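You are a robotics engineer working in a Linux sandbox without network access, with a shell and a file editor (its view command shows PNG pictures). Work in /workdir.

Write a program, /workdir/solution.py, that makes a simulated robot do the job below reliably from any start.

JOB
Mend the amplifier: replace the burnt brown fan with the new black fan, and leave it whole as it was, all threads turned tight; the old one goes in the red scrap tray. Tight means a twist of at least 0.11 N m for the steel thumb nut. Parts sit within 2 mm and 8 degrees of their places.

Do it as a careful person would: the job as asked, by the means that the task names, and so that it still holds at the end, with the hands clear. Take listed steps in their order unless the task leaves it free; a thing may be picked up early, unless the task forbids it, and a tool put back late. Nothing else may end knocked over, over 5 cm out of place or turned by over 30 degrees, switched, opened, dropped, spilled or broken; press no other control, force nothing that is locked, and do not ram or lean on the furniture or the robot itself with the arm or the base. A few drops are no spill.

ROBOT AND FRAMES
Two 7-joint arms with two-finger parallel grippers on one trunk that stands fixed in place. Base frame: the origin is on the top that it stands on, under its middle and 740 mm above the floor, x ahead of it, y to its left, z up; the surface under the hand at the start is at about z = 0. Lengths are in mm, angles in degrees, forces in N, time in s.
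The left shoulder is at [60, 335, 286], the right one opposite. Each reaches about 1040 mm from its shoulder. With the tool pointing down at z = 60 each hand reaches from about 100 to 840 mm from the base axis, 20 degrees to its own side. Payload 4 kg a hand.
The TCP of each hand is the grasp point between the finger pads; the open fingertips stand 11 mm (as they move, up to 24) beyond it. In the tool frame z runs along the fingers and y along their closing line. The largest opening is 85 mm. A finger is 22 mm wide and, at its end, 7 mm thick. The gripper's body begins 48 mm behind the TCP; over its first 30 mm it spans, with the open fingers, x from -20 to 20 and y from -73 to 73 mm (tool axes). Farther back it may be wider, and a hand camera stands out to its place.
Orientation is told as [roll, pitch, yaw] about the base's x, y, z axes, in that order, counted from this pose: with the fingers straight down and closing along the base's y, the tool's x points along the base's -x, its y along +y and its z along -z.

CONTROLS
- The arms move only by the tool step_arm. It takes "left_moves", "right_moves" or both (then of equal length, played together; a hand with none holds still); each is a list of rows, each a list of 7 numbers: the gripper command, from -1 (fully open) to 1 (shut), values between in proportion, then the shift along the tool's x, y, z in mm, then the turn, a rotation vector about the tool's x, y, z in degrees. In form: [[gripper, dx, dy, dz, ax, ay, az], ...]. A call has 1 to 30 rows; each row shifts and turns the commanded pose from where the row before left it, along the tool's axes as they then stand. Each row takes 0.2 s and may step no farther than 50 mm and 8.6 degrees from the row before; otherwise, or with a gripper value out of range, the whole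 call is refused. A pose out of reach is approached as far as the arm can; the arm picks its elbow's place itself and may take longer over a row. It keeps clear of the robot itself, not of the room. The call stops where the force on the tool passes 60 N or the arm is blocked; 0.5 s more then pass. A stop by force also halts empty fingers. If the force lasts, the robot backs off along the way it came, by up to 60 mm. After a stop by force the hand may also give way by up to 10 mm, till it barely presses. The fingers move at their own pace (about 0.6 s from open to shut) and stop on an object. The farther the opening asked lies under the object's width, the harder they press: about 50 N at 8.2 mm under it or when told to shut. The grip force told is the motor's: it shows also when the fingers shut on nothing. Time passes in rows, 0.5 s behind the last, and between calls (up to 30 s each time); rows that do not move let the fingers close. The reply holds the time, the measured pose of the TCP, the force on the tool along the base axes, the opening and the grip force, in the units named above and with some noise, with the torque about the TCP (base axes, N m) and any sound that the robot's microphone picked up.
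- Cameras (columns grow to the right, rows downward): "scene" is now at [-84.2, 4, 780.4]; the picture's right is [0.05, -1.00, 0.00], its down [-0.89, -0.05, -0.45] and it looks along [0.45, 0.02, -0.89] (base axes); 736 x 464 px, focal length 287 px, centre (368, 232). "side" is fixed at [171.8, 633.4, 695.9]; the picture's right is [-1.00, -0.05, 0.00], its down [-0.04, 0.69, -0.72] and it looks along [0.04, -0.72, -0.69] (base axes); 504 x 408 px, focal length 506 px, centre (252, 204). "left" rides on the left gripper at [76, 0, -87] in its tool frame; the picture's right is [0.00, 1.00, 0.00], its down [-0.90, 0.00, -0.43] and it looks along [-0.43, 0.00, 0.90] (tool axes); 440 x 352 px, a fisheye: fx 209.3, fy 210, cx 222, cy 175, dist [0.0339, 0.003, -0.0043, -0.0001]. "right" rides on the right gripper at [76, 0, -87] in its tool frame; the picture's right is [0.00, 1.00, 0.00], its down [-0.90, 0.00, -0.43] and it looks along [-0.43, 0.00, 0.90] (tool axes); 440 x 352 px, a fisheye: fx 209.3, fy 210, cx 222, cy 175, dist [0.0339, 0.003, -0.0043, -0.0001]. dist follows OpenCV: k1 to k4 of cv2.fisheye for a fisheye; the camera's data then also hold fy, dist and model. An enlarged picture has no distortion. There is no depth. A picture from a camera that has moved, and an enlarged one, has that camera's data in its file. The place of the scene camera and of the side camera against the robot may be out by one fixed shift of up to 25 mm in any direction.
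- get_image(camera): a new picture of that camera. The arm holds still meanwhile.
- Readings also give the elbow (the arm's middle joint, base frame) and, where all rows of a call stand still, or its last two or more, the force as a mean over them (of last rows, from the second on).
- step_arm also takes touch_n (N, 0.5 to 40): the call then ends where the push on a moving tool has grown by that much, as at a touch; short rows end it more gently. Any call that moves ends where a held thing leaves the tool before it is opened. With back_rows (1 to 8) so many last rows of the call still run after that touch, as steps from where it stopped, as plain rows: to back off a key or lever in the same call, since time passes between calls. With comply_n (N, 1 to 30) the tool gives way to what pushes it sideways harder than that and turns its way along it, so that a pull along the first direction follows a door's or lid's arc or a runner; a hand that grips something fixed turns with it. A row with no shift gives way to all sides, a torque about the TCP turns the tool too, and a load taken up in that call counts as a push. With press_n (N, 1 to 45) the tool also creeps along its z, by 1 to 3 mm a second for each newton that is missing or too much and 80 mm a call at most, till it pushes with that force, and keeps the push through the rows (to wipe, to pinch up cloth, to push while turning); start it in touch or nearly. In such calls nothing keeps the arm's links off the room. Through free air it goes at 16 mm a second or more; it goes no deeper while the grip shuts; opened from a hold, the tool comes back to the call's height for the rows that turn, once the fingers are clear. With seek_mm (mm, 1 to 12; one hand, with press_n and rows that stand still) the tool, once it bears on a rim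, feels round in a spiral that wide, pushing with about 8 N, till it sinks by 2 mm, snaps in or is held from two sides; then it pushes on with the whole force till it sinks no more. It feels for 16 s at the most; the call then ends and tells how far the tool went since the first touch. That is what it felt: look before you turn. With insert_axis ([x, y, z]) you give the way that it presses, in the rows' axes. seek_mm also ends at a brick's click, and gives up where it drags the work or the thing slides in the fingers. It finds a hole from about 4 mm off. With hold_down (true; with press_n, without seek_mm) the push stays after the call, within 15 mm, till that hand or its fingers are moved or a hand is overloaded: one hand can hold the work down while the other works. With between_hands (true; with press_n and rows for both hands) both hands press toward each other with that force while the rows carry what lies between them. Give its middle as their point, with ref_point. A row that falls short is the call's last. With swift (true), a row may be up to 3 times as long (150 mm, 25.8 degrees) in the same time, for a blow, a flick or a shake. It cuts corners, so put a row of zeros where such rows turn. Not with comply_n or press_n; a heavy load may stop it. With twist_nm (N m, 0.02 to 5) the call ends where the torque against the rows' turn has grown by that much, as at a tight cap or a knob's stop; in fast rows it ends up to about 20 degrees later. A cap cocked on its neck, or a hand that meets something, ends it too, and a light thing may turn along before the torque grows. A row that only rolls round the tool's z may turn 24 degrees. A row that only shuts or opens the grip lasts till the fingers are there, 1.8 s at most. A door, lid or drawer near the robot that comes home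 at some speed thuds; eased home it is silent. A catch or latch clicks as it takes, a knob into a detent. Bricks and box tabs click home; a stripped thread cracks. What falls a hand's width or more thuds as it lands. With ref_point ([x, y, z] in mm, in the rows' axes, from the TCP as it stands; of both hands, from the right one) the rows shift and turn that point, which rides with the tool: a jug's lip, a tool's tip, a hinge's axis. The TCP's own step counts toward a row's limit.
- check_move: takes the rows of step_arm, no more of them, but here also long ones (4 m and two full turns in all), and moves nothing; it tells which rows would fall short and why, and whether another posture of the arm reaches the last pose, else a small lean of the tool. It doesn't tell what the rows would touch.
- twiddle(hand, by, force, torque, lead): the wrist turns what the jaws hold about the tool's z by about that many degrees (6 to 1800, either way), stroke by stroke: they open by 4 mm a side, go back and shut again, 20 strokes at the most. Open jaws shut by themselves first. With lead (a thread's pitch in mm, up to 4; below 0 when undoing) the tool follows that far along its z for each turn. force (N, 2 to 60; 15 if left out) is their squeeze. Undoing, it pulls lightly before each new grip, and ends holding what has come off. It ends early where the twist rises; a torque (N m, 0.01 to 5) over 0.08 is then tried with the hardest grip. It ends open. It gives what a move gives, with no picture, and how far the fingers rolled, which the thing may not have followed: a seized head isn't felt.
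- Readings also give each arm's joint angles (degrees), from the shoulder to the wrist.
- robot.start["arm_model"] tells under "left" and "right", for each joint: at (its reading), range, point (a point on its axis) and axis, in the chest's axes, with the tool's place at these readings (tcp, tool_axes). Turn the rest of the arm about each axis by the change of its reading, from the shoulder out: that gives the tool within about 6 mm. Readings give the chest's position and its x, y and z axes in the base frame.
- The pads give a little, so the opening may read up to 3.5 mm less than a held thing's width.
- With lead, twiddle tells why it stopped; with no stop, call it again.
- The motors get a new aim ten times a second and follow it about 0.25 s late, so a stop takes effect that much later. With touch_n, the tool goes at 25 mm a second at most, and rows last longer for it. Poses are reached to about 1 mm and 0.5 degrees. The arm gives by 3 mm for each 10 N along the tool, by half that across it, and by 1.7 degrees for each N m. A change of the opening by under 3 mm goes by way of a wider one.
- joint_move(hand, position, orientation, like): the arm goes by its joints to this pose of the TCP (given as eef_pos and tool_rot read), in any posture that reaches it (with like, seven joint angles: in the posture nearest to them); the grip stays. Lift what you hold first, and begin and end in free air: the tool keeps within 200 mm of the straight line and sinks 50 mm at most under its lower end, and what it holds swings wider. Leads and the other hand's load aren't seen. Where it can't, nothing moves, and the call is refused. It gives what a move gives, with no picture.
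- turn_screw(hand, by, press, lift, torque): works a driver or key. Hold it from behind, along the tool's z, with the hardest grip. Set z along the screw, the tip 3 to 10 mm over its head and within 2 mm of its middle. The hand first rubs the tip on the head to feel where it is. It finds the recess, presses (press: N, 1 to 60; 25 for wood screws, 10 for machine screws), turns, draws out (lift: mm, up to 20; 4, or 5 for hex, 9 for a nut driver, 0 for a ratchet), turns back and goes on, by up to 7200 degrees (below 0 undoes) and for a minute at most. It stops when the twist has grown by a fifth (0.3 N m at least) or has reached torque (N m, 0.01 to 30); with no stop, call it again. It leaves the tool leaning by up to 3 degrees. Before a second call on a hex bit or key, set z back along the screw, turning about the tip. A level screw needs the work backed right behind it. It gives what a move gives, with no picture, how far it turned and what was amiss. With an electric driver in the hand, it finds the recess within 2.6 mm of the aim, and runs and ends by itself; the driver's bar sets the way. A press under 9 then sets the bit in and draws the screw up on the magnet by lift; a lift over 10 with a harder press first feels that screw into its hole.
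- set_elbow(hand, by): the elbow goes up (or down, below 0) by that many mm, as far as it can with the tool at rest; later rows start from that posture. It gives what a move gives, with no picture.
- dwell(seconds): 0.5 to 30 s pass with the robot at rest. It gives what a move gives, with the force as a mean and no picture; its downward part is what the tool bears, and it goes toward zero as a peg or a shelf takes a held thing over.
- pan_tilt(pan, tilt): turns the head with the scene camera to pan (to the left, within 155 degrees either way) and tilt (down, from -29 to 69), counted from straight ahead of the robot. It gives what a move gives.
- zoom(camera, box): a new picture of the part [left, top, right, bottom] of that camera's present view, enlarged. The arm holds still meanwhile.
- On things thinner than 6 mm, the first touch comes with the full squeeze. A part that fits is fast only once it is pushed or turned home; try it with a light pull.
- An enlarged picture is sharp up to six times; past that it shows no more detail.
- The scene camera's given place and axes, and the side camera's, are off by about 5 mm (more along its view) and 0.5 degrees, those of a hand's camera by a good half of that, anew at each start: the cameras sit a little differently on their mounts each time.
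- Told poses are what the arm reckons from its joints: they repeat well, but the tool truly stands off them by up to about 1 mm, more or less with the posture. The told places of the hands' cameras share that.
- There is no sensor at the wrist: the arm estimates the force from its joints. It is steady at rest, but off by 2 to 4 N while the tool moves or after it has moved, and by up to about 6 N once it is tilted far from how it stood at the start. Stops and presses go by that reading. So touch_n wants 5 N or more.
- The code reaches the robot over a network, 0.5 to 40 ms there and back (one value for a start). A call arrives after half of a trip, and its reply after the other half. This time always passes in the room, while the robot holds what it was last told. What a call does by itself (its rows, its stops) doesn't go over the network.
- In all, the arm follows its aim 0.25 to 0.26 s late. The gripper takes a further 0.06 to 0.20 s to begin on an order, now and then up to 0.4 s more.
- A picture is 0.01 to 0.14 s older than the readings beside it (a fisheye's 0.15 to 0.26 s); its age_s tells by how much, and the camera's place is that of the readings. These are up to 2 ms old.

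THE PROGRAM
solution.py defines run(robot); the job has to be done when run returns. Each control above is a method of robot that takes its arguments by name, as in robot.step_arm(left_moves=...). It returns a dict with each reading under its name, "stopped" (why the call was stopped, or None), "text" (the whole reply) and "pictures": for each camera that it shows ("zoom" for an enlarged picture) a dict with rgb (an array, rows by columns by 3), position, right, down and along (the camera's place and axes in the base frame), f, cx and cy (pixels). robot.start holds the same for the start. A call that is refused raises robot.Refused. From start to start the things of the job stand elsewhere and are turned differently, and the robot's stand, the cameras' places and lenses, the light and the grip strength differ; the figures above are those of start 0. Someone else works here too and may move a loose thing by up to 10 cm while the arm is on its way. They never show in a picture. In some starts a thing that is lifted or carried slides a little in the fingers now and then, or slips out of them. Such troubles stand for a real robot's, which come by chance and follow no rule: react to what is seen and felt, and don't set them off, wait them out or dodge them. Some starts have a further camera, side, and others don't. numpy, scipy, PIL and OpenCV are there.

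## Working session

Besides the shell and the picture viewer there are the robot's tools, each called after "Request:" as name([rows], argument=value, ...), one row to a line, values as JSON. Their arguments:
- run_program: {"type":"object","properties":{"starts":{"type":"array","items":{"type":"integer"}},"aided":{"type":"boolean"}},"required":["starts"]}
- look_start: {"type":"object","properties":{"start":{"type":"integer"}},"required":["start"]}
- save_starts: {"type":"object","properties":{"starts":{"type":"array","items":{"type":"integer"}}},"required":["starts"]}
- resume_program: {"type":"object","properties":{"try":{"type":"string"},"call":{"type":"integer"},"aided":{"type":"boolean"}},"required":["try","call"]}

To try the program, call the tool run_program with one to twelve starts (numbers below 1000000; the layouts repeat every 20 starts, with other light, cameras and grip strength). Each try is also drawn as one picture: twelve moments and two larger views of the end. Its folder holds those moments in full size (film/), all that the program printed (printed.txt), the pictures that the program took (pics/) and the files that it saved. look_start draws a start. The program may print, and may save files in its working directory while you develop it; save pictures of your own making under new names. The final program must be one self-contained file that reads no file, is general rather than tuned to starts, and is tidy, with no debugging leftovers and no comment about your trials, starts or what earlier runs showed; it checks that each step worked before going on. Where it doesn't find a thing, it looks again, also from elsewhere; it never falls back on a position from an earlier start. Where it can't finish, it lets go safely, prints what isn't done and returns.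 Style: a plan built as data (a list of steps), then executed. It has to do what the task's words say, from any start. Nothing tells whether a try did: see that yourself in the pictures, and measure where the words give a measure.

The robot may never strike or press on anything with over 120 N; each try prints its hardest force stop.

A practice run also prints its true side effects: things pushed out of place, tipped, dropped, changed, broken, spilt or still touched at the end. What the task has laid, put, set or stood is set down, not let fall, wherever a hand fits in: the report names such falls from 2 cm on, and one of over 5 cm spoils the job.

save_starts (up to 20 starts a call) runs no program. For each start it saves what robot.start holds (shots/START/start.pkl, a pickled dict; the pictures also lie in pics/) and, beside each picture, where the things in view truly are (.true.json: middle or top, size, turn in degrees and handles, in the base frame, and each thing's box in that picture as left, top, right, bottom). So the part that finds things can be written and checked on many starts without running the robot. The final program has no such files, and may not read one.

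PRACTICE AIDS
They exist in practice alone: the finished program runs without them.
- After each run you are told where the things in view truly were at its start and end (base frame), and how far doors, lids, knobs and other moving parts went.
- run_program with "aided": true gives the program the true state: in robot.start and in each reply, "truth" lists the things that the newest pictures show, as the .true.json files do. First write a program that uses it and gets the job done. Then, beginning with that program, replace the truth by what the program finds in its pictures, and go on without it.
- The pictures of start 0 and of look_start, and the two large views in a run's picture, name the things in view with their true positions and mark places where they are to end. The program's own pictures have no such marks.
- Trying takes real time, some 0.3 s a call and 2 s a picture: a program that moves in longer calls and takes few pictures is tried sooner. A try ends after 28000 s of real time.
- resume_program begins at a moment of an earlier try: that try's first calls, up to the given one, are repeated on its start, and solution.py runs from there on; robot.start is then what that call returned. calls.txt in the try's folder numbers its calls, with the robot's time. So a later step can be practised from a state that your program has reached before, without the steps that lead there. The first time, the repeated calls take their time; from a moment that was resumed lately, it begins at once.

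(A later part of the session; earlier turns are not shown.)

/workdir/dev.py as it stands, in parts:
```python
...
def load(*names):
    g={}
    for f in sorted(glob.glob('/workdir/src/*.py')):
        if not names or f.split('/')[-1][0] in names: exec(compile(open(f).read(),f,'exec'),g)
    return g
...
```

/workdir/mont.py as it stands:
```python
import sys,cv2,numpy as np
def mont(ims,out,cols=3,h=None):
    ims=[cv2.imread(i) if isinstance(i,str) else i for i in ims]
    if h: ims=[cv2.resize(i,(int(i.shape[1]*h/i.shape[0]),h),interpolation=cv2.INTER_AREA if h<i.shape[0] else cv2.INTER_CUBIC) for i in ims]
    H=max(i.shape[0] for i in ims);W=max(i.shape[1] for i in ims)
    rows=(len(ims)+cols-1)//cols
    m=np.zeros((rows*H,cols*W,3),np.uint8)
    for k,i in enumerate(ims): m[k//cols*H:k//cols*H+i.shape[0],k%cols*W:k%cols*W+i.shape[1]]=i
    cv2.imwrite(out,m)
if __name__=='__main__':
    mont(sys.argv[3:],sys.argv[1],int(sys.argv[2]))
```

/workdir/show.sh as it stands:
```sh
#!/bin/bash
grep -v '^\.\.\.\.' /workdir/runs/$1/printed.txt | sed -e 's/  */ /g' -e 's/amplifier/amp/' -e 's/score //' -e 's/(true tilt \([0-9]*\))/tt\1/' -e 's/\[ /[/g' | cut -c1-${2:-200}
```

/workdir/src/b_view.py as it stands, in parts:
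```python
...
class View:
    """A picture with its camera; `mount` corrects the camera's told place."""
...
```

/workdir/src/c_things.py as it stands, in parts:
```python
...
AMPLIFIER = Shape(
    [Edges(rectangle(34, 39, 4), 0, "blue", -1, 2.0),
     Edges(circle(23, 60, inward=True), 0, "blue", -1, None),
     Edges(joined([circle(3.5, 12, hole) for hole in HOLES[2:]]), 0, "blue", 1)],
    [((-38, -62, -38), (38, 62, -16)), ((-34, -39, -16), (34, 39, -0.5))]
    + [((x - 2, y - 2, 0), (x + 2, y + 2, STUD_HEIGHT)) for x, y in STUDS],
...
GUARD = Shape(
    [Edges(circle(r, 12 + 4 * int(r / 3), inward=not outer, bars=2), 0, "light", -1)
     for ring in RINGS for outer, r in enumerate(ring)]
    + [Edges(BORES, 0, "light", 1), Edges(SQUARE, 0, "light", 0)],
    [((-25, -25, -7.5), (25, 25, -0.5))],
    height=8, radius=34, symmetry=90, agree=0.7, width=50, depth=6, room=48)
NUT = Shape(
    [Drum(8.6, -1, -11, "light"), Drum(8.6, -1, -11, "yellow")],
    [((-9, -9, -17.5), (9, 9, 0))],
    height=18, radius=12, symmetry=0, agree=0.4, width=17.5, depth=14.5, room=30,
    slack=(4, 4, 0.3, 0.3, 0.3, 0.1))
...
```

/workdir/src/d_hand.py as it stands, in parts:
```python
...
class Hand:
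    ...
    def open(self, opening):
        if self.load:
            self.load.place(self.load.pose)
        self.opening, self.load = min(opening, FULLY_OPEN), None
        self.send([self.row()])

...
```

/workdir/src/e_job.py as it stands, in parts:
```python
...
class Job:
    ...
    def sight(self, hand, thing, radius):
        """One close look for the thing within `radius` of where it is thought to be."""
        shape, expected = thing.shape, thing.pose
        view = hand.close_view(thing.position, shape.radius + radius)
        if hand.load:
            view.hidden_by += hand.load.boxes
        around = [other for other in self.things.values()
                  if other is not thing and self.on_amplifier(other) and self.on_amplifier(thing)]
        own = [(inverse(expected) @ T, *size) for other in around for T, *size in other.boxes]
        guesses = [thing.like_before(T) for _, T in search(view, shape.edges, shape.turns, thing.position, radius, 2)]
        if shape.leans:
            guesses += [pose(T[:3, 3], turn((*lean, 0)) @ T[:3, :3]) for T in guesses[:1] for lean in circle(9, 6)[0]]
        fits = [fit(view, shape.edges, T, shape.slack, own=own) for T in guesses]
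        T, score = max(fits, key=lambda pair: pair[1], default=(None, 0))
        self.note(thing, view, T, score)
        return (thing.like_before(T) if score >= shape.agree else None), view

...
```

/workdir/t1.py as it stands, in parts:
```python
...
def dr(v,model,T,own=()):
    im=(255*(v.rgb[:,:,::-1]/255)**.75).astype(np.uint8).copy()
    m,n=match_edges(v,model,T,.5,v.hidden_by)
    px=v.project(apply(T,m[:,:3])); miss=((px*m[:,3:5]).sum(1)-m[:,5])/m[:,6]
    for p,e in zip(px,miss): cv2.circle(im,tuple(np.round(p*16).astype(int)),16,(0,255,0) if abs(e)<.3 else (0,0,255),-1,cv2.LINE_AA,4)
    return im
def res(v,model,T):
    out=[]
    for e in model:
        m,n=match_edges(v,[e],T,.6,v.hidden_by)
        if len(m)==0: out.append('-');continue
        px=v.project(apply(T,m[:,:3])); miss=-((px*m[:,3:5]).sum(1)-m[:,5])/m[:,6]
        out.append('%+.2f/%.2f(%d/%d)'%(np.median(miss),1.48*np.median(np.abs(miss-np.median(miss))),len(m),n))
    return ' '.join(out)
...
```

```bash
cd /workdir; ./show.sh 015_start2 220
```

```text
== find the things #0 0s
 #6 12s amp 1.00 at [331.91 -78.08 44.39] yaw -0.3 tilt 0.4 ERR [2.93 1.92 -0.61] yaw -0.3 tt0
 #8 13s guard 1.00 at [331.17 -78.18 72.08] yaw -0.2 tilt 0.2 ERR [2.16 1.83 -0.92] yaw -0.2 tt0
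 #11 16s guard 1.00 at [331.93 -81.15 72.17] yaw -0.1 tilt 0.1 ERR [2.94 -1.14 -0.83] yaw -0.1 tt0
 #14 19s guard 1.00 at [328.7 -81.77 72.71] yaw -0.2 tilt 0.3 ERR [-0.28 -1.77 -0.29] yaw -0.2 tt0
 #17 22s guard 0.99 at [327.98 -79.67 72. ] yaw -0.2 tilt 0.1 ERR [-1.02 0.32 -1. ] yaw -0.2 tt0
== undo the first nut #22 31s
 #24 32s amp 0.89 at [329.62 -79.66 45.52] yaw -0.1 tilt 0.9 ERR [0.58 0.35 0.52] yaw -0.1 tt0
 #27 35s amp 0.96 at [329.97 -80.13 44.48] yaw -0.2 tilt 0.9 ERR [0.95 -0.1 -0.52] yaw -0.2 tt0
 settle 3: [-0.31 0.51 0.13] [0.3 -0. 0.24] -> [-0.7 0.2 0.23] [0.1 -0. 0.14] j [89.9, 56.4, 91.0, 118.3, -59.4, 75.4, -66.7]
 #50 118s amp 1.00 at [330.67 -81.47 44.94] yaw -0.6 tilt 0.2 ERR [1.67 -0.46 -0.06] yaw -0.6 tt0
 #52 120s first nut HELD 0.83 at [348.6 -101.03 119.73] yaw -11.2 tilt 1.4 inhand [-0.31 -0.42 -10.17] [0.21 1.29] ERR [1.4 0.06 -0.27] yaw -4.2 tt0
 #62 133s first nut 0.65 at [343.41 27.85 26.43] yaw -11.3 tilt 0.0 ERR [0.41 -0.15 1.43] yaw -11.3 tt0
== undo the second nut #62 133s
 #65 138s amp 0.91 at [330.24 -81.26 45.78] yaw -0.5 tilt 1.4 ERR [1.2 -0.26 0.78] yaw -0.5 tt0
 #68 141s amp 1.00 at [330.21 -81.97 44.34] yaw -0.5 tilt 0.7 ERR [1.19 -0.96 -0.66] yaw -0.5 tt0
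 settle 1: [0.3 -0.16 0.38] [-0.1 -0. -0.1] -> [-0.1 -0.11 -0.12] [-0.1 0.1 -0.1] j [97.0, 46.3, 80.4, 118.7, -52.5, 64.2, -73.7]
 #89 224s amp 1.00 at [330.26 -81.55 46.22] yaw -0.2 tilt 1.8 ERR [0.31 -0.52 1.22] yaw -0.2 tt0
 #91 225s second nut HELD 0.77 at [311.93 -61.67 120.31] yaw -2.9 tilt 1.6 inhand [1.6 -0.21 -9.58] [0.3 1.23] ERR [0.7 0.41 -0.68] yaw 7.1 tt0
 #101 237s second nut 0.59 at [331.3 -190.93 24.85] yaw -2.8 tilt 0.0 ERR [1.3 0.07 -0.15] yaw 7.2 tt0
== lift off the guard #101 237s
 #103 239s amp 1.00 at [331.18 -80.96 45.21] yaw -0.6 tilt 0.3 ERR [1.19 0.04 0.21] yaw -0.6 tt0
 #107 243s amp 1.00 at [330.61 -81.62 44.43] yaw -0.5 tilt 0.9 ERR [0.64 -0.63 -0.57] yaw -0.5 tt0
 settle 3: [-0.25 0.68 0.6 ] [-0.1 -0. -0.04] -> [-0.23 -0.62 0.21] [-0.1 -0. -0.04] j [36.7, 26.5, -7.4, 118.2, 5.8, 35.5, 41.4]
 #114 251s amp 1.00 at [330.83 -81.47 45.06] yaw -0.6 tilt 0.8 ERR [0.86 -0.47 0.06] yaw -0.6 tt0
 #116 252s guard HELD 0.89 at [331.7 -81.34 114.6 ] yaw -0.6 tilt 0.3 inhand [0.86 0.91 -15.5 ] [0.56 -0.39] ERR [0.71 -0.37 -0.4 ] yaw -0.6 tt0
 #126 264s guard 1.00 at [417.04 17.76 15.12] yaw -0.7 tilt 0.1 ERR [2.04 -0.24 0.12] yaw -0.7 tt0
== lay the old fan in the scrap tray #126 264s
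 #128 266s scrap tray 1.00 at [320.99 -294.12 30.79] yaw -0.3 tilt 3.8 ERR [0.95 -0.84 -1.19] yaw -0.3 tt3
 #130 268s amp 0.98 at [331.14 -81.74 45.32] yaw -0.7 tilt 0.4 ERR [1.14 -0.72 0.32] yaw -0.7 tt0
 #133 272s amp 1.00 at [330.68 -81.11 44.75] yaw -0.5 tilt 0.3 ERR [0.69 -0.12 -0.25] yaw -0.5 tt0
 settle 3: [-0.66 -0.47 0.22] [-0.1 0.2 0.02] -> [-0.06 0.23 0.72] [0.5 0.1 0.02] j [34.7, 28.0, -9.9, 118.2, 7.8, 34.8, 39.4]
 #140 280s amp 0.98 at [331.55 -81.55 44.77] yaw -0.8 tilt 1.0 ERR [1.55 -0.59 -0.23] yaw -0.8 tt0
 #143 283s scrap tray 1.00 at [320.92 -296.63 28.8 ] yaw -0.4 tilt 4.9 ERR [0.28 -3.33 -3.16] yaw -0.4 tt3
 #144 283s old fan HELD 0.91 at [322.66 -293.78 114.55] yaw -35.7 tilt 1.0 inhand [-0.78 1.09 -14.15] [0.09 -1.14] ERR [1.56 -0.94 -0.45] yaw -0.7 tt1
 #154 296s old fan 0.99 at [321.21 -296.14 33.56] yaw -90.2 tilt 3.3 ERR [0.14 -0.71 -0.42] yaw -0.2 tt3
== fit the new fan #154 296s
 #156 298s new fan 0.95 at [427.16 115.81 27.23] yaw 12.7 tilt 0.1 ERR [1.14 -0.2 0.23] yaw -0.3 tt0
 #160 303s new fan 0.97 at [426.76 115.98 26.31] yaw 12.7 tilt 0.3 ERR [0.7 -0.04 -0.69] yaw -0.3 tt0
 settle 3: [-0.33 0.84 -0.07] [-0.04 0.08 0.35] -> [-0.3 -0.39 -0.37] [0.06 -0.02 -0.25] j [65.1, 53.0, 28.3, 76.9, -26.9, 56.8, -18.6]
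 #169 315s amp 0.99 at [331.31 -81.84 44.51] yaw -0.7 tilt 0.1 ERR [1.3 -0.84 -0.49] yaw -0.7 tt0
 #170 315s new fan HELD 0.80 at [281.75 -81.76 116.96] yaw 5.1 tilt 0.5 inhand [-0.1 0.49 -13.34] [-0.13 0.41] ERR [0.81 -0.71 -1.04] yaw 0.1 tt1
 settle 3: [0.01 0.21 0.85] [0.13 0.09 0.05] -> [-0.21 0.41 -0.25] [0.13 0.09 0.05] j [69.7, 27.1, 37.4, 117.9, -24.3, 43.1, -17.5]
 #176 325s new fan short -0.05
 #180 328s amp 1.00 at [331.24 -81.95 44.84] yaw -0.7 tilt 0.1 ERR [1.23 -0.94 -0.16] yaw -0.7 tt0
 #181 328s new fan 0.97 at [331.27 -82.01 64.75] yaw -0.6 tilt 0.1 ERR [1.25 -1.01 -0.25] yaw -0.6 tt0
== put the guard back #181 328s
 #183 330s guard 1.00 at [416.15 18.18 14.56] yaw -0.7 tilt 0.2 ERR [1.13 0.18 -0.44] yaw -0.7 tt0
 #187 334s guard 0.95 at [416.61 18.16 14.23] yaw -0.7 tilt 0.3 ERR [1.59 0.16 -0.77] yaw -0.7 tt0
 settle 3: [0.25 0.5 0.06] [-0.16 -0.02 0.04] -> [0.06 -0.3 -0.44] [-0.16 -0.02 0.04] j [62.7, 46.9, 30.1, 95.7, -30.6, 46.1, -19.3]
 #196 344s amp 1.00 at [330.77 -82.59 44.6 ] yaw -0.8 tilt 0.2 ERR [0.76 -1.59 -0.4 ] yaw -0.8 tt0
 #197 344s guard HELD 0.89 at [281.51 -82.34 115.31] yaw 5.3 tilt 0.1 inhand [-0.29 0.44 -14.19] [-0.16 0.04] ERR [1.5 -0.34 -0.69] yaw -0.7 tt0
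 settle 0: [-0.19 0.2 0.19] [-0.04 -0.14 -0.04] -> [-0.19 0.2 0.19] [-0.04 -0.14 -0.04] j [68.9, 28.0, 35.8, 119.1, -24.9, 40.3, -17.6]
 #200 351s guard short 0.41
 #204 354s amp 1.00 at [331.07 -81.7 44.88] yaw -0.7 tilt 0.1 ERR [1.07 -0.7 -0.12] yaw -0.7 tt0
 #205 354s guard 0.97 at [330.97 -82.08 72.71] yaw -0.7 tilt 0.4 ERR [0.94 -0.07 -0.29] yaw -0.7 tt0
== screw the first nut tight #205 354s
 #207 356s first nut 0.55 at [344.11 26.98 26.43] yaw -11.3 tilt 0.0 ERR [1.11 -1.03 1.43] yaw -11.3 tt0
 #211 361s first nut 0.60 at [344.93 27.94 26.43] yaw -11.3 tilt 0.0 ERR [1.93 -0.06 1.43] yaw -11.3 tt0
 settle 3: [0.53 -0.58 0.14] [-0.3 0.19 -0.2 ] -> [0.39 -0.57 0.03] [0.1 0.49 -0.2 ] j [63.7, 39.9, 19.0, 103.4, -19.0, 40.3, 14.7]
 #225 377s amp 1.00 at [331.9 -81.8 44.67] yaw -0.9 tilt 0.4 ERR [1.9 -0.81 -0.33] yaw -0.9 tt0
 #226 377s first nut HELD 0.72 at [362.34 -86.13 119.98] yaw 30.7 tilt 1.3 inhand [1.2 -0.11 -10.12] [0.07 1.23] ERR [1.13 -0.08 -0.02] yaw -0.3 tt0
 #227 377s first nut HELD 0.67 at [362.71 -86.1 119.35] yaw 30.7 tilt 1.4 inhand [1.56 -0.02 -10.75] [0.12 1.26] ERR [1.51 -0.05 -0.65] yaw -0.3 tt0
Trying to screw the first nut tight: the first nut had shifted in the fingers.
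== screw the first nut tight #235 388s
 #237 390s first nut 0.49 at [345.73 23.63 24.39] yaw 31.0 tilt 0.0 ERR [2.73 0.63 -0.61] yaw -0.0 tt0
 #241 395s first nut 0.52 at [344.66 23.13 24.39] yaw 31.0 tilt 0.0 ERR [1.66 0.13 -0.61] yaw -0.0 tt0
 settle 0: [-0.24 0.06 0.49] [-0. 0. 0.19] -> [-0.24 0.06 0.49] [-0. 0. 0.19] j [47.9, 39.3, -4.4, 103.8, 4.5, 37.1, 65.9]
 #253 411s amp 1.00 at [331.82 -81.11 44.67] yaw -0.8 tilt 0.3 ERR [1.82 -0.12 -0.33] yaw -0.8 tt0
 #254 411s first nut HELD 0.73 at [362.39 -86.1 119.71] yaw 138.4 tilt 1.0 inhand [1.36 0.08 -10.49] [0.01 1.15] ERR [1.24 -0.09 -0.29] yaw -31.6 tt0
 #255 411s first nut HELD 0.75 at [362.56 -86.13 119.47] yaw 138.4 tilt 1.1 inhand [1.54 0.08 -10.74] [-0.03 1.33] ERR [1.38 -0.11 -0.53] yaw -31.6 tt0
Trying to screw the first nut tight: the first nut had shifted in the fingers.
== screw the first nut tight #263 422s
 #265 424s first nut 0.47 at [331.93 25.8 24.7 ] yaw 138.2 tilt 0.0 ERR [0.93 -0.2 -0.3 ] yaw -30.8 tt0
 #269 429s first nut 0.46 at [330.89 24.9 24.69] yaw 138.2 tilt 0.0 ERR [-0.11 -1.1 -0.31] yaw -30.8 tt0
 settle 3: [0.88 0.42 0.51] [0.09 0. -0.2 ] -> [0.82 -0.03 -0.2 ] [0.09 0.2 -0.4 ] j [15.4, 59.9, -66.0, 103.5, 62.7, 62.9, 18.0]
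 #284 448s amp 1.00 at [331.47 -80.68 44.11] yaw -0.8 tilt 0.5 ERR [1.48 0.3 -0.89] yaw -0.8 tt0
 #285 448s first nut HELD 0.73 at [362.11 -84.63 118.93] yaw 136.2 tilt 1.3 inhand [1.08 -0.3 -10.57] [0.85 1.23] ERR [0.96 -0.5 -0.07] yaw 10.2 tt0
 settle 3: [-0.73 -0.52 0.44] [0.1 0.1 -0.18] -> [-0.32 -0.03 0.04] [-0. 0.1 -0.08] j [-6.7, 48.0, -71.9, 115.6, 54.6, 60.3, 76.2]
 #291 456s first nut short 0.66
 #310 547s twiddle: fingers rolled: 122.0 | strokes: 3 | stopped: the twist at the wrist rose to the torque asked for
 #314 550s amp 1.00 at [333.94 -81.45 44.65] yaw -5.4 tilt 0.4 ERR [0.93 -0.46 -0.35] yaw -0.4 tt0
 #320 558s first nut proud 0.15
== screw the second nut tight #320 558s
 #322 560s second nut 0.57 at [329.55 -191.25 24.84] yaw -2.8 tilt 0.0 ERR [0.55 -0.25 -0.16] yaw 7.2 tt0
 #326 564s second nut 0.60 at [329.76 -191.9 24.82] yaw -2.8 tilt 0.0 ERR [0.76 -0.91 -0.18] yaw 7.2 tt0
 settle 0: [-0.15 0.02 0.65] [-0.1 0.1 0.1] -> [-0.15 0.02 0.65] [-0.1 0.1 0.1] j [53.3, 31.0, 35.3, 133.2, -41.3, 26.9, -46.7]
 #338 581s amp 1.00 at [334.53 -80.74 45.26] yaw -5.5 tilt 0.5 ERR [1.54 0.25 0.26] yaw -0.5 tt0
 #339 581s second nut HELD 0.69 at [365.94 -85.72 120.67] yaw 142.4 tilt 1.3 inhand [1.48 -0.17 -9.83] [0.33 1.31] ERR [0.77 0.38 -0.33] yaw 9.4 tt1
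 #340 581s second nut HELD 0.72 at [366.18 -85.77 120.34] yaw 142.4 tilt 1.4 inhand [1.72 -0.17 -10.16] [0.25 1.49] ERR [1.98 -0.68 0.34] yaw 9.4 tt1
Trying to screw the second nut tight: the second nut had shifted in the fingers.
== screw the second nut tight #348 593s
 #350 594s second nut 0.44 at [340.1 24.27 24.98] yaw 142.3 tilt 0.0 ERR [1.1 0.27 -0.02] yaw 9.3 tt0
 #355 600s second nut 0.45 at [339.95 23.79 24.97] yaw 142.3 tilt 0.0 ERR [0.95 -0.21 -0.03] yaw 9.3 tt0
 settle 3: [-0.47 0.09 -0.12] [0.3 0.01 -0.1 ] -> [0.05 -0.23 0.98] [0.1 0.21 -0.3 ] j [33.8, 42.5, -27.1, 103.5, 28.1, 41.0, 36.1]
 #370 619s amp 1.00 at [334.39 -80.48 45.09] yaw -5.4 tilt 0.7 ERR [1.4 0.51 0.09] yaw -0.4 tt0
 #371 619s second nut HELD 0.71 at [366.33 -85.78 119.31] yaw 147.3 tilt 1.1 inhand [1.14 -0.04 -11.1 ] [0.28 1.2 ] ERR [1.17 0.28 0.31] yaw -32.7 tt0
 #372 619s second nut HELD 0.72 at [366.66 -85.83 118.86] yaw 147.3 tilt 1.3 inhand [1.48 -0.03 -11.55] [0.41 1.38] ERR [1.48 0.26 -0.14] yaw -32.7 tt0
Trying to screw the second nut tight: the second nut had shifted in the fingers.
== screw the second nut tight #380 631s
 #382 632s second nut 0.36 at [337.96 23.93 25.19] yaw 147.4 tilt 0.0 ERR [1.96 -0.08 0.19] yaw -33.6 tt0
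 #386 634s second nut 0.36 at [352.27 -29.03 25.1 ] yaw 0.0 tilt 0.0 ERR [16.27 -53.03 0.1 ] yaw -1.0 tt0
 #388 636s second nut 0.26 at [315. -47.45 25.1 ] yaw -0.0 tilt 0.0 ERR [-21. -71.45 0.1 ] yaw -1.0 tt0
 #392 639s second nut 0.41 at [337.94 24.55 25.1 ] yaw 0.0 tilt 0.0 ERR [1.94 0.55 0.1 ] yaw -1.0 tt0
 #397 645s second nut 0.46 at [337.63 24.36 25.1 ] yaw -0.0 tilt 0.0 ERR [1.63 0.36 0.1 ] yaw -1.0 tt0
 settle 3: [0.97 0.72 -0.39] [0.4 -0.2 0.1] -> [0.89 0.43 0. ] [-0.1 -0. 0.1] j [40.2, 40.2, -17.4, 104.2, 18.3, 38.3, 36.6]
 #412 665s amp 1.00 at [334.19 -81.4 44.98] yaw -5.5 tilt 0.9 ERR [1.21 -0.43 -0.02] yaw -0.5 tt0
 #413 665s second nut HELD 0.70 at [365.35 -85.17 119.84] yaw 154.1 tilt 1.3 inhand [1.56 -0.08 -10.06] [0.27 1.41] ERR [1.18 -0.07 -0.15] yaw -1.9 tt0
 #414 665s second nut HELD 0.70 at [365.49 -85.15 119.54] yaw 154.1 tilt 1.4 inhand [1.69 -0.04 -10.36] [0.29 1.59] ERR [1.29 -0.05 -0.45] yaw -1.9 tt0
Trying to screw the second nut tight: the second nut had shifted in the fingers.
== screw the second nut tight #422 676s
 #424 677s second nut 0.52 at [340.75 24.51 24.79] yaw 153.9 tilt 0.0 ERR [1.75 0.51 -0.21] yaw -2.1 tt0
 #429 683s second nut 0.49 at [340.09 23.66 24.79] yaw 153.9 tilt 0.0 ERR [1.09 -0.34 -0.21] yaw -2.1 tt0
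 settle 3: [-0.37 0.5 0.5 ] [0.29 -0.4 -0.1 ] -> [0.2 -0.33 0.2 ] [-0.21 -0.2 -0.1 ] j [36.2, 41.4, -23.0, 103.9, 24.0, 39.3, 36.2]
 #444 703s amp 1.00 at [334.6 -79.81 45.04] yaw -5.4 tilt 0.7 ERR [1.61 1.17 0.04] yaw -0.4 tt0
 #445 703s second nut HELD 0.64 at [364.88 -85.94 119.66] yaw 150.3 tilt 1.2 inhand [1.09 0.3 -10.05] [0.28 1.47] ERR [0.7 0.13 -0.34] yaw 23.3 tt0
 #446 703s second nut HELD 0.66 at [365. -85.98 119.36] yaw 150.3 tilt 1.5 inhand [1.22 0.28 -10.34] [0.37 1.73] ERR [0.79 0.11 -0.63] yaw 23.3 tt0
Trying to screw the second nut tight: the second nut had shifted in the fingers.
== screw the second nut tight #454 714s
 #456 714s second nut 0.47 at [344.28 24.4 24.8 ] yaw 150.1 tilt 0.0 ERR [2.28 -0.6 -0.2 ] yaw 9.1 tt0
 #461 720s second nut 0.47 at [344.26 23.34 24.79] yaw 150.1 tilt 0.0 ERR [2.26 -1.66 -0.21] yaw 9.1 tt0
 settle 3: [-0.25 -0.16 -0.09] [-0.1 0.5 -0.11] -> [0.26 -0.19 -0.69] [-0.1 -0.1 -0.21] j [36.1, 41.5, -22.8, 103.3, 23.7, 39.8, 33.1]
 #476 740s amp 1.00 at [334.36 -80.65 44.93] yaw -5.5 tilt 0.7 ERR [1.38 0.32 -0.07] yaw -0.5 tt0
 #477 740s second nut HELD 0.71 at [365.78 -84.38 119.21] yaw 154.4 tilt 1.3 inhand [1.88 -0.08 -10.5 ] [0.57 1.17] ERR [1.65 -0.21 -0.79] yaw 40.4 tt1
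 #478 740s second nut HELD 0.72 at [366.07 -84.28 118.89] yaw 154.4 tilt 1.4 inhand [2.14 0.07 -10.82] [0.67 1.26] ERR [1.93 -0.1 -1.11] yaw 40.4 tt1
Trying to screw the second nut tight: the second nut had shifted in the fingers.
== screw the second nut tight #486 751s
 #488 753s second nut 0.47 at [337.28 24.18 24.33] yaw 154.4 tilt 0.0 ERR [2.28 0.18 -0.67] yaw 40.4 tt0
 #493 759s second nut 0.51 at [336.94 23.02 24.33] yaw 154.4 tilt 0.0 ERR [1.94 -0.98 -0.67] yaw 40.4 tt0
 settle 3: [0.34 0.61 0.24] [0.1 0.3 -0.11] -> [-0.56 0.18 0.33] [0.1 -0.3 0.19] j [36.8, 41.1, -22.2, 104.3, 22.9, 38.9, 37.2]
 #508 778s amp 1.00 at [334.21 -80.37 44.82] yaw -5.4 tilt 0.3 ERR [1.22 0.63 -0.18] yaw -0.4 tt0
 #509 778s second nut HELD 0.68 at [365.26 -84.74 119.05] yaw 149.9 tilt 1.8 inhand [1.86 -0.24 -10.74] [0.18 1.57] ERR [0.99 -0.63 0.06] yaw -26.1 tt1
 #510 778s second nut HELD 0.69 at [365.51 -84.78 118.65] yaw 149.9 tilt 2.1 inhand [2.12 -0.24 -11.14] [0.37 1.79] ERR [1.22 -0.63 -0.34] yaw -26.1 tt1
Trying to screw the second nut tight: the second nut had shifted in the fingers.
Not done: screw the second nut tight; look the work over.
cpu 14
```

View /workdir/start0/pics/000_scene.png

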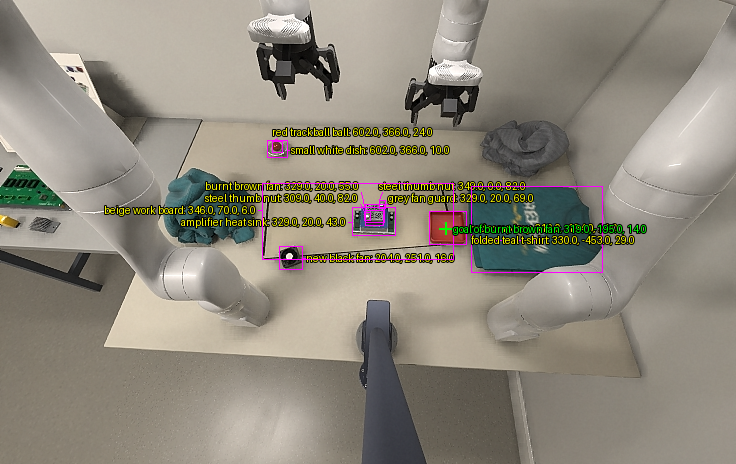

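```bash
cd /workdir; cat > t3.py <<'E'
from dev import *
g=load('a','b','c'); globals().update(g)
from t1 import dr,res
L=pickle.load(open('runs/015_start2/log.pkl','rb'))
ims=[]
for l in L:
    if 'nut' in l['name'] and l['call'] in (52,91,226,285,339,477,62,207,382,386,392,424):
        v=View(l['pic'],l['mount'],l['hidden'])
        im=dr(v,NUT.edges,l['T']); print(l['call'],im.shape,res(v,NUT.edges,l['T']))
        cv2.putText(im,str(l['call']),(5,20),0,.7,(0,255,255),2); ims.append(im)
mont(ims,'v/a.png',4,h=400)
E
python3 t3.py
```

```text
52 (440, 440, 3) -0.02/0.14(47/48) -0.02/0.12(39/48)
62 (440, 440, 3) -0.07/0.27(74/74) +0.03/0.25(37/74)
91 (440, 440, 3) -0.03/0.14(45/47) -0.03/0.12(36/47)
207 (440, 440, 3) +0.04/0.18(72/74) +0.05/0.14(30/74)
226 (440, 440, 3) -0.06/0.12(45/46) -0.08/0.10(24/46)
285 (440, 440, 3) -0.04/0.16(46/46) -0.04/0.08(28/46)
339 (440, 440, 3) -0.03/0.13(45/48) -0.05/0.14(28/48)
382 (440, 440, 3) -0.04/0.24(62/74) -0.23/0.24(32/74)
386 (440, 440, 3) -0.12/0.34(58/74) -0.12/0.37(42/74)
392 (440, 440, 3) -0.02/0.37(62/74) -0.12/0.30(39/74)
424 (440, 440, 3) -0.03/0.25(73/74) -0.11/0.17(25/74)
477 (440, 440, 3) -0.04/0.10(43/45) -0.04/0.10(24/45)
```

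View /workdir/v/a.png

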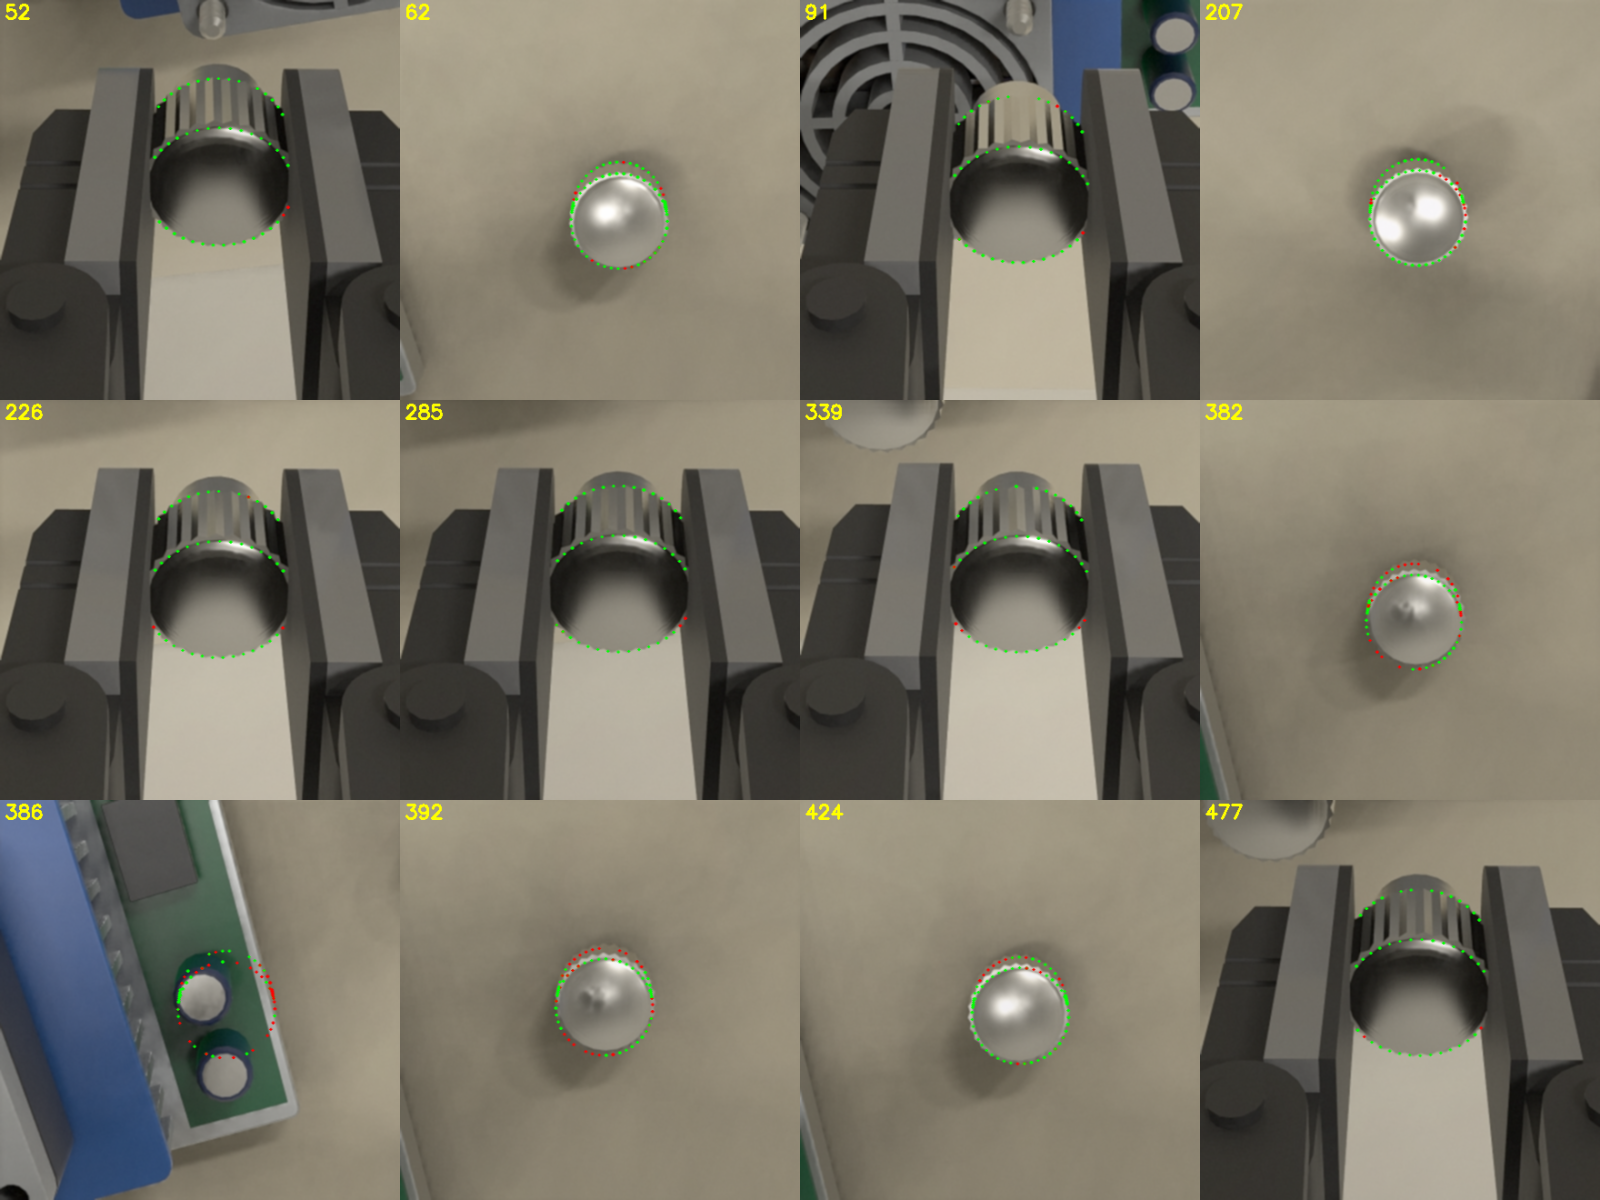

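```bash
cd /workdir; ./show.sh 015_start0 180 | head -30; ./show.sh 015_start9 180 | head; cat > t3.py <<'E'
from dev import *
g=load('a','b','c'); globals().update(g)
from t1 import dr,res
L=pickle.load(open('runs/015_start0/log.pkl','rb'))
ims=[]
for l in L[:8]:
        v=View(l['pic'],l['mount'],l['hidden'])
        T=l['T'] if l['T'] is not None else l['expected']
        sh={'amplifier':AMPLIFIER,'guard':GUARD}.get(l['name'],NUT)
        im=dr(v,sh.edges,T); print(l['call'],l['name'],im.shape,res(v,sh.edges,T))
        cv2.putText(im,str(l['call']),(5,20),0,.7,(0,255,255),2); ims.append(im)
mont(ims,'v/a.png',4,h=400)
E
python3 t3.py; ls runs/015_start0/pics | head -20
```

```text
== find the things #0 0s
 #6 9s amp 0.50 at [333.78 12.21 42.72] yaw -90.1 tilt 0.4 ERR [4.77 -7.78 -2.28] yaw -0.1 tt0
 #10 11s amp 0.60 at [333.74 10.84 34.88] yaw 89.9 tilt 1.6 ERR [4.72 -9.21 -10.12] yaw -0.1 tt0
 #12 12s guard 0.33 at [334.5 19.98 62.03] yaw 99.2 tilt 4.2 ERR [5.43 -0.31 -10.96] yaw 9.2 tt0
Trying to find the things: the guard wasn't seen from all sides.
== find the things #14 15s
 #18 17s amp 0.49 at [333.54 11.83 43.08] yaw -90.0 tilt 0.3 ERR [4.55 -8.17 -1.92] yaw 0.0 tt0
 #22 19s amp 0.59 at [334.37 10.9 37.27] yaw 90.0 tilt 1.0 ERR [5.37 -9.13 -7.73] yaw -0.0 tt0
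 #24 20s amp 0.78 at [333.46 25.17 35.2 ] yaw 90.1 tilt 1.4 ERR [4.43 5.2 -9.8 ] yaw 0.1 tt0
 #26 21s amp 0.76 at [333.31 26.89 33.77] yaw 90.1 tilt 0.6 ERR [4.3 6.9 -11.23] yaw 0.1 tt0
 #28 22s guard 0.19 at [341.22 20.79 60.61] yaw 91.8 tilt 2.4 ERR [12.16 0.62 -12.39] yaw 1.8 tt0
Trying to find the things: the guard wasn't seen from all sides.
== find the things #30 25s
 #34 27s amp 0.56 at [334.24 25.56 43.12] yaw -90.1 tilt 0.4 ERR [5.25 5.57 -1.88] yaw -0.1 tt0
 #38 30s amp 0.60 at [334.46 11.29 36.89] yaw 90.0 tilt 0.2 ERR [5.46 -8.72 -8.11] yaw -0.0 tt0
 #40 31s guard 0.30 at [334.64 19.63 63.68] yaw 97.2 tilt 2.2 ERR [5.58 -0.23 -9.31] yaw 7.2 tt0
Trying to find the things: the guard wasn't seen from all sides.
== find the things #42 33s
 #46 36s amp 0.58 at [333.64 25.78 43.92] yaw -90.2 tilt 1.1 ERR [4.67 5.76 -1.08] yaw -0.2 tt0
 #50 38s amp 0.62 at [333.8 11.23 34.71] yaw 89.9 tilt 0.7 ERR [4.79 -8.79 -10.28] yaw -0.1 tt0
 #52 39s guard 0.32 at [334.44 19.74 62.11] yaw 98.8 tilt 3.6 ERR [5.4 -0.5 -10.89] yaw 8.8 tt0
Trying to find the things: the guard wasn't seen from all sides.
== find the things #54 42s
 #58 44s amp 0.48 at [333.77 12.02 42.99] yaw -90.0 tilt 0.5 ERR [4.79 -7.98 -2.01] yaw 0.0 tt0
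 #62 47s amp 0.61 at [334.26 11.29 36.77] yaw 89.9 tilt 0.3 ERR [5.25 -8.71 -8.23] yaw -0.1 tt0
 #64 48s guard 0.27 at [333.07 20.28 64.61] yaw 97.3 tilt 1.5 ERR [3.99 0.34 -8.39] yaw 7.3 tt0
Trying to find the things: the guard wasn't seen from all sides.
== find the things #66 50s
 #70 53s amp 0.48 at [334.18 12.41 43.39] yaw -90.0 tilt 0.2 ERR [5.18 -7.59 -1.61] yaw 0.0 tt0
 #74 55s amp 0.62 at [333.68 10.97 34.36] yaw 89.9 tilt 1.3 ERR [4.67 -9.07 -10.64] yaw -0.1 tt0
== find the things #0 0s
Trying to find the things: not seen: amp.
== find the things #13 20s
Trying to find the things: not seen: amp.
== find the things #26 35s
Trying to find the things: not seen: amp.
== find the things #39 50s
Trying to find the things: not seen: amp.
== find the things #52 64s
Trying to find the things: not seen: amp.
6 amplifier (440, 440, 3) -0.00/0.03(54/108) +0.72/0.14(2/21) +0.77/0.10(4/24)
10 amplifier (440, 440, 3) -0.00/0.05(71/108) -0.19/0.00(1/21) -0.20/0.13(3/24)
12 guard (440, 440, 3) +0.53/0.19(3/8) -0.29/0.22(5/12) -0.13/0.28(5/16) -0.38/0.34(9/16) -0.04/0.58(11/20) -0.24/0.46(13/24) +0.00/0.54(19/28) +0.14/0.35(14/32) -0.20/0.24(18/32) -0.22/0.48(16/40) +0.01/0.41(40/68)
18 amplifier (440, 440, 3) +0.01/0.03(54/108) +0.14/0.71(2/21) +0.35/0.85(2/24)
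22 amplifier (440, 440, 3) +0.01/0.05(70/108) +0.54/0.10(2/21) -0.20/0.18(2/24)
24 amplifier (440, 440, 3) -0.00/0.04(74/108) +0.08/0.00(1/22) -0.41/0.47(3/24)
26 amplifier (440, 440, 3) -0.01/0.07(76/108) +0.22/0.58(4/20) +0.18/0.16(2/24)
28 guard (440, 440, 3) - +0.32/0.24(4/12) +0.18/0.75(5/16) +0.08/0.79(5/16) +0.16/0.38(12/20) -0.14/0.37(14/24) -0.01/0.37(14/28) +0.36/0.28(11/32) -0.32/0.55(12/32) -0.07/0.47(15/40) -0.06/0.48(37/68)
000_left.json
000_left.png
000_right.json
000_right.png
000_scene.json
000_scene.png
000_side.json
000_side.png
001_scene.json
001_scene.png
005_right.json
005_right.png
007_zoom.json
007_zoom.png
009_right.json
009_right.png
011_zoom.json
011_zoom.png
014_zoom.json
014_zoom.png
```

View /workdir/v/a.png

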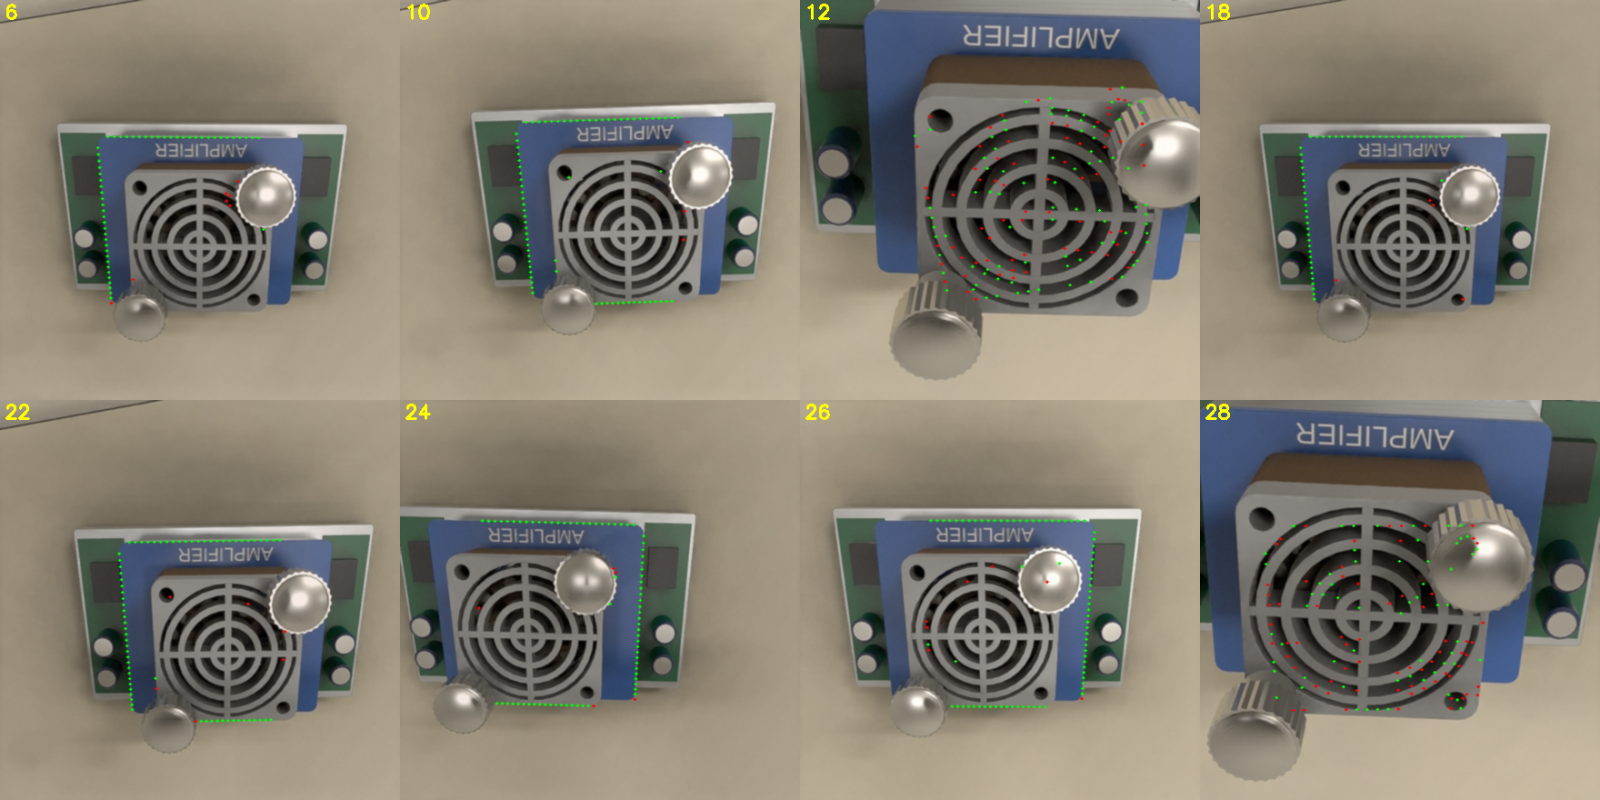

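```bash
cd /workdir; cat > t3.py <<'E'
from dev import *
g=load('a','b','c'); globals().update(g)
L=pickle.load(open('runs/015_start2/log.pkl','rb'))
ims=[]
for l in L:
    if 'nut' in l['name'] and l['call'] in (52,91,207,382):
        im=l['pic']['rgb'][:,:,::-1]
        im=im[50:310,110:370] if l['held'] is not None else im[150:320,155:325]
        ims.append(cv2.resize((255*(im/255.)**.8).astype(np.uint8),(780,780),interpolation=cv2.INTER_CUBIC)); print(l['truth'])
mont(ims,'v/a.png',2)
E
python3 t3.py
```

```text
{'name': 'steel thumb nut', 'centre': [347.0, -101.0, 111.0], 'size': [18.0, 18.0, 18.0], 'yaw': 83.0, 'tilt': 0, 'foot_top_z': [102.0, 120.0]}
{'name': 'steel thumb nut', 'centre': [311.0, -62.0, 112.0], 'size': [18.0, 18.0, 18.0], 'yaw': 80.0, 'tilt': 0, 'foot_top_z': [102.0, 121.0]}
{'name': 'steel thumb nut', 'centre': [343.0, 28.0, 16.0], 'size': [18.0, 18.0, 18.0], 'yaw': 90.0, 'tilt': 0, 'foot_top_z': [7.0, 25.0]}
{'name': 'steel thumb nut', 'centre': [336.0, 24.0, 16.0], 'size': [18.0, 18.0, 18.0], 'yaw': 1.0, 'tilt': 0, 'foot_top_z': [7.0, 25.0]}
```

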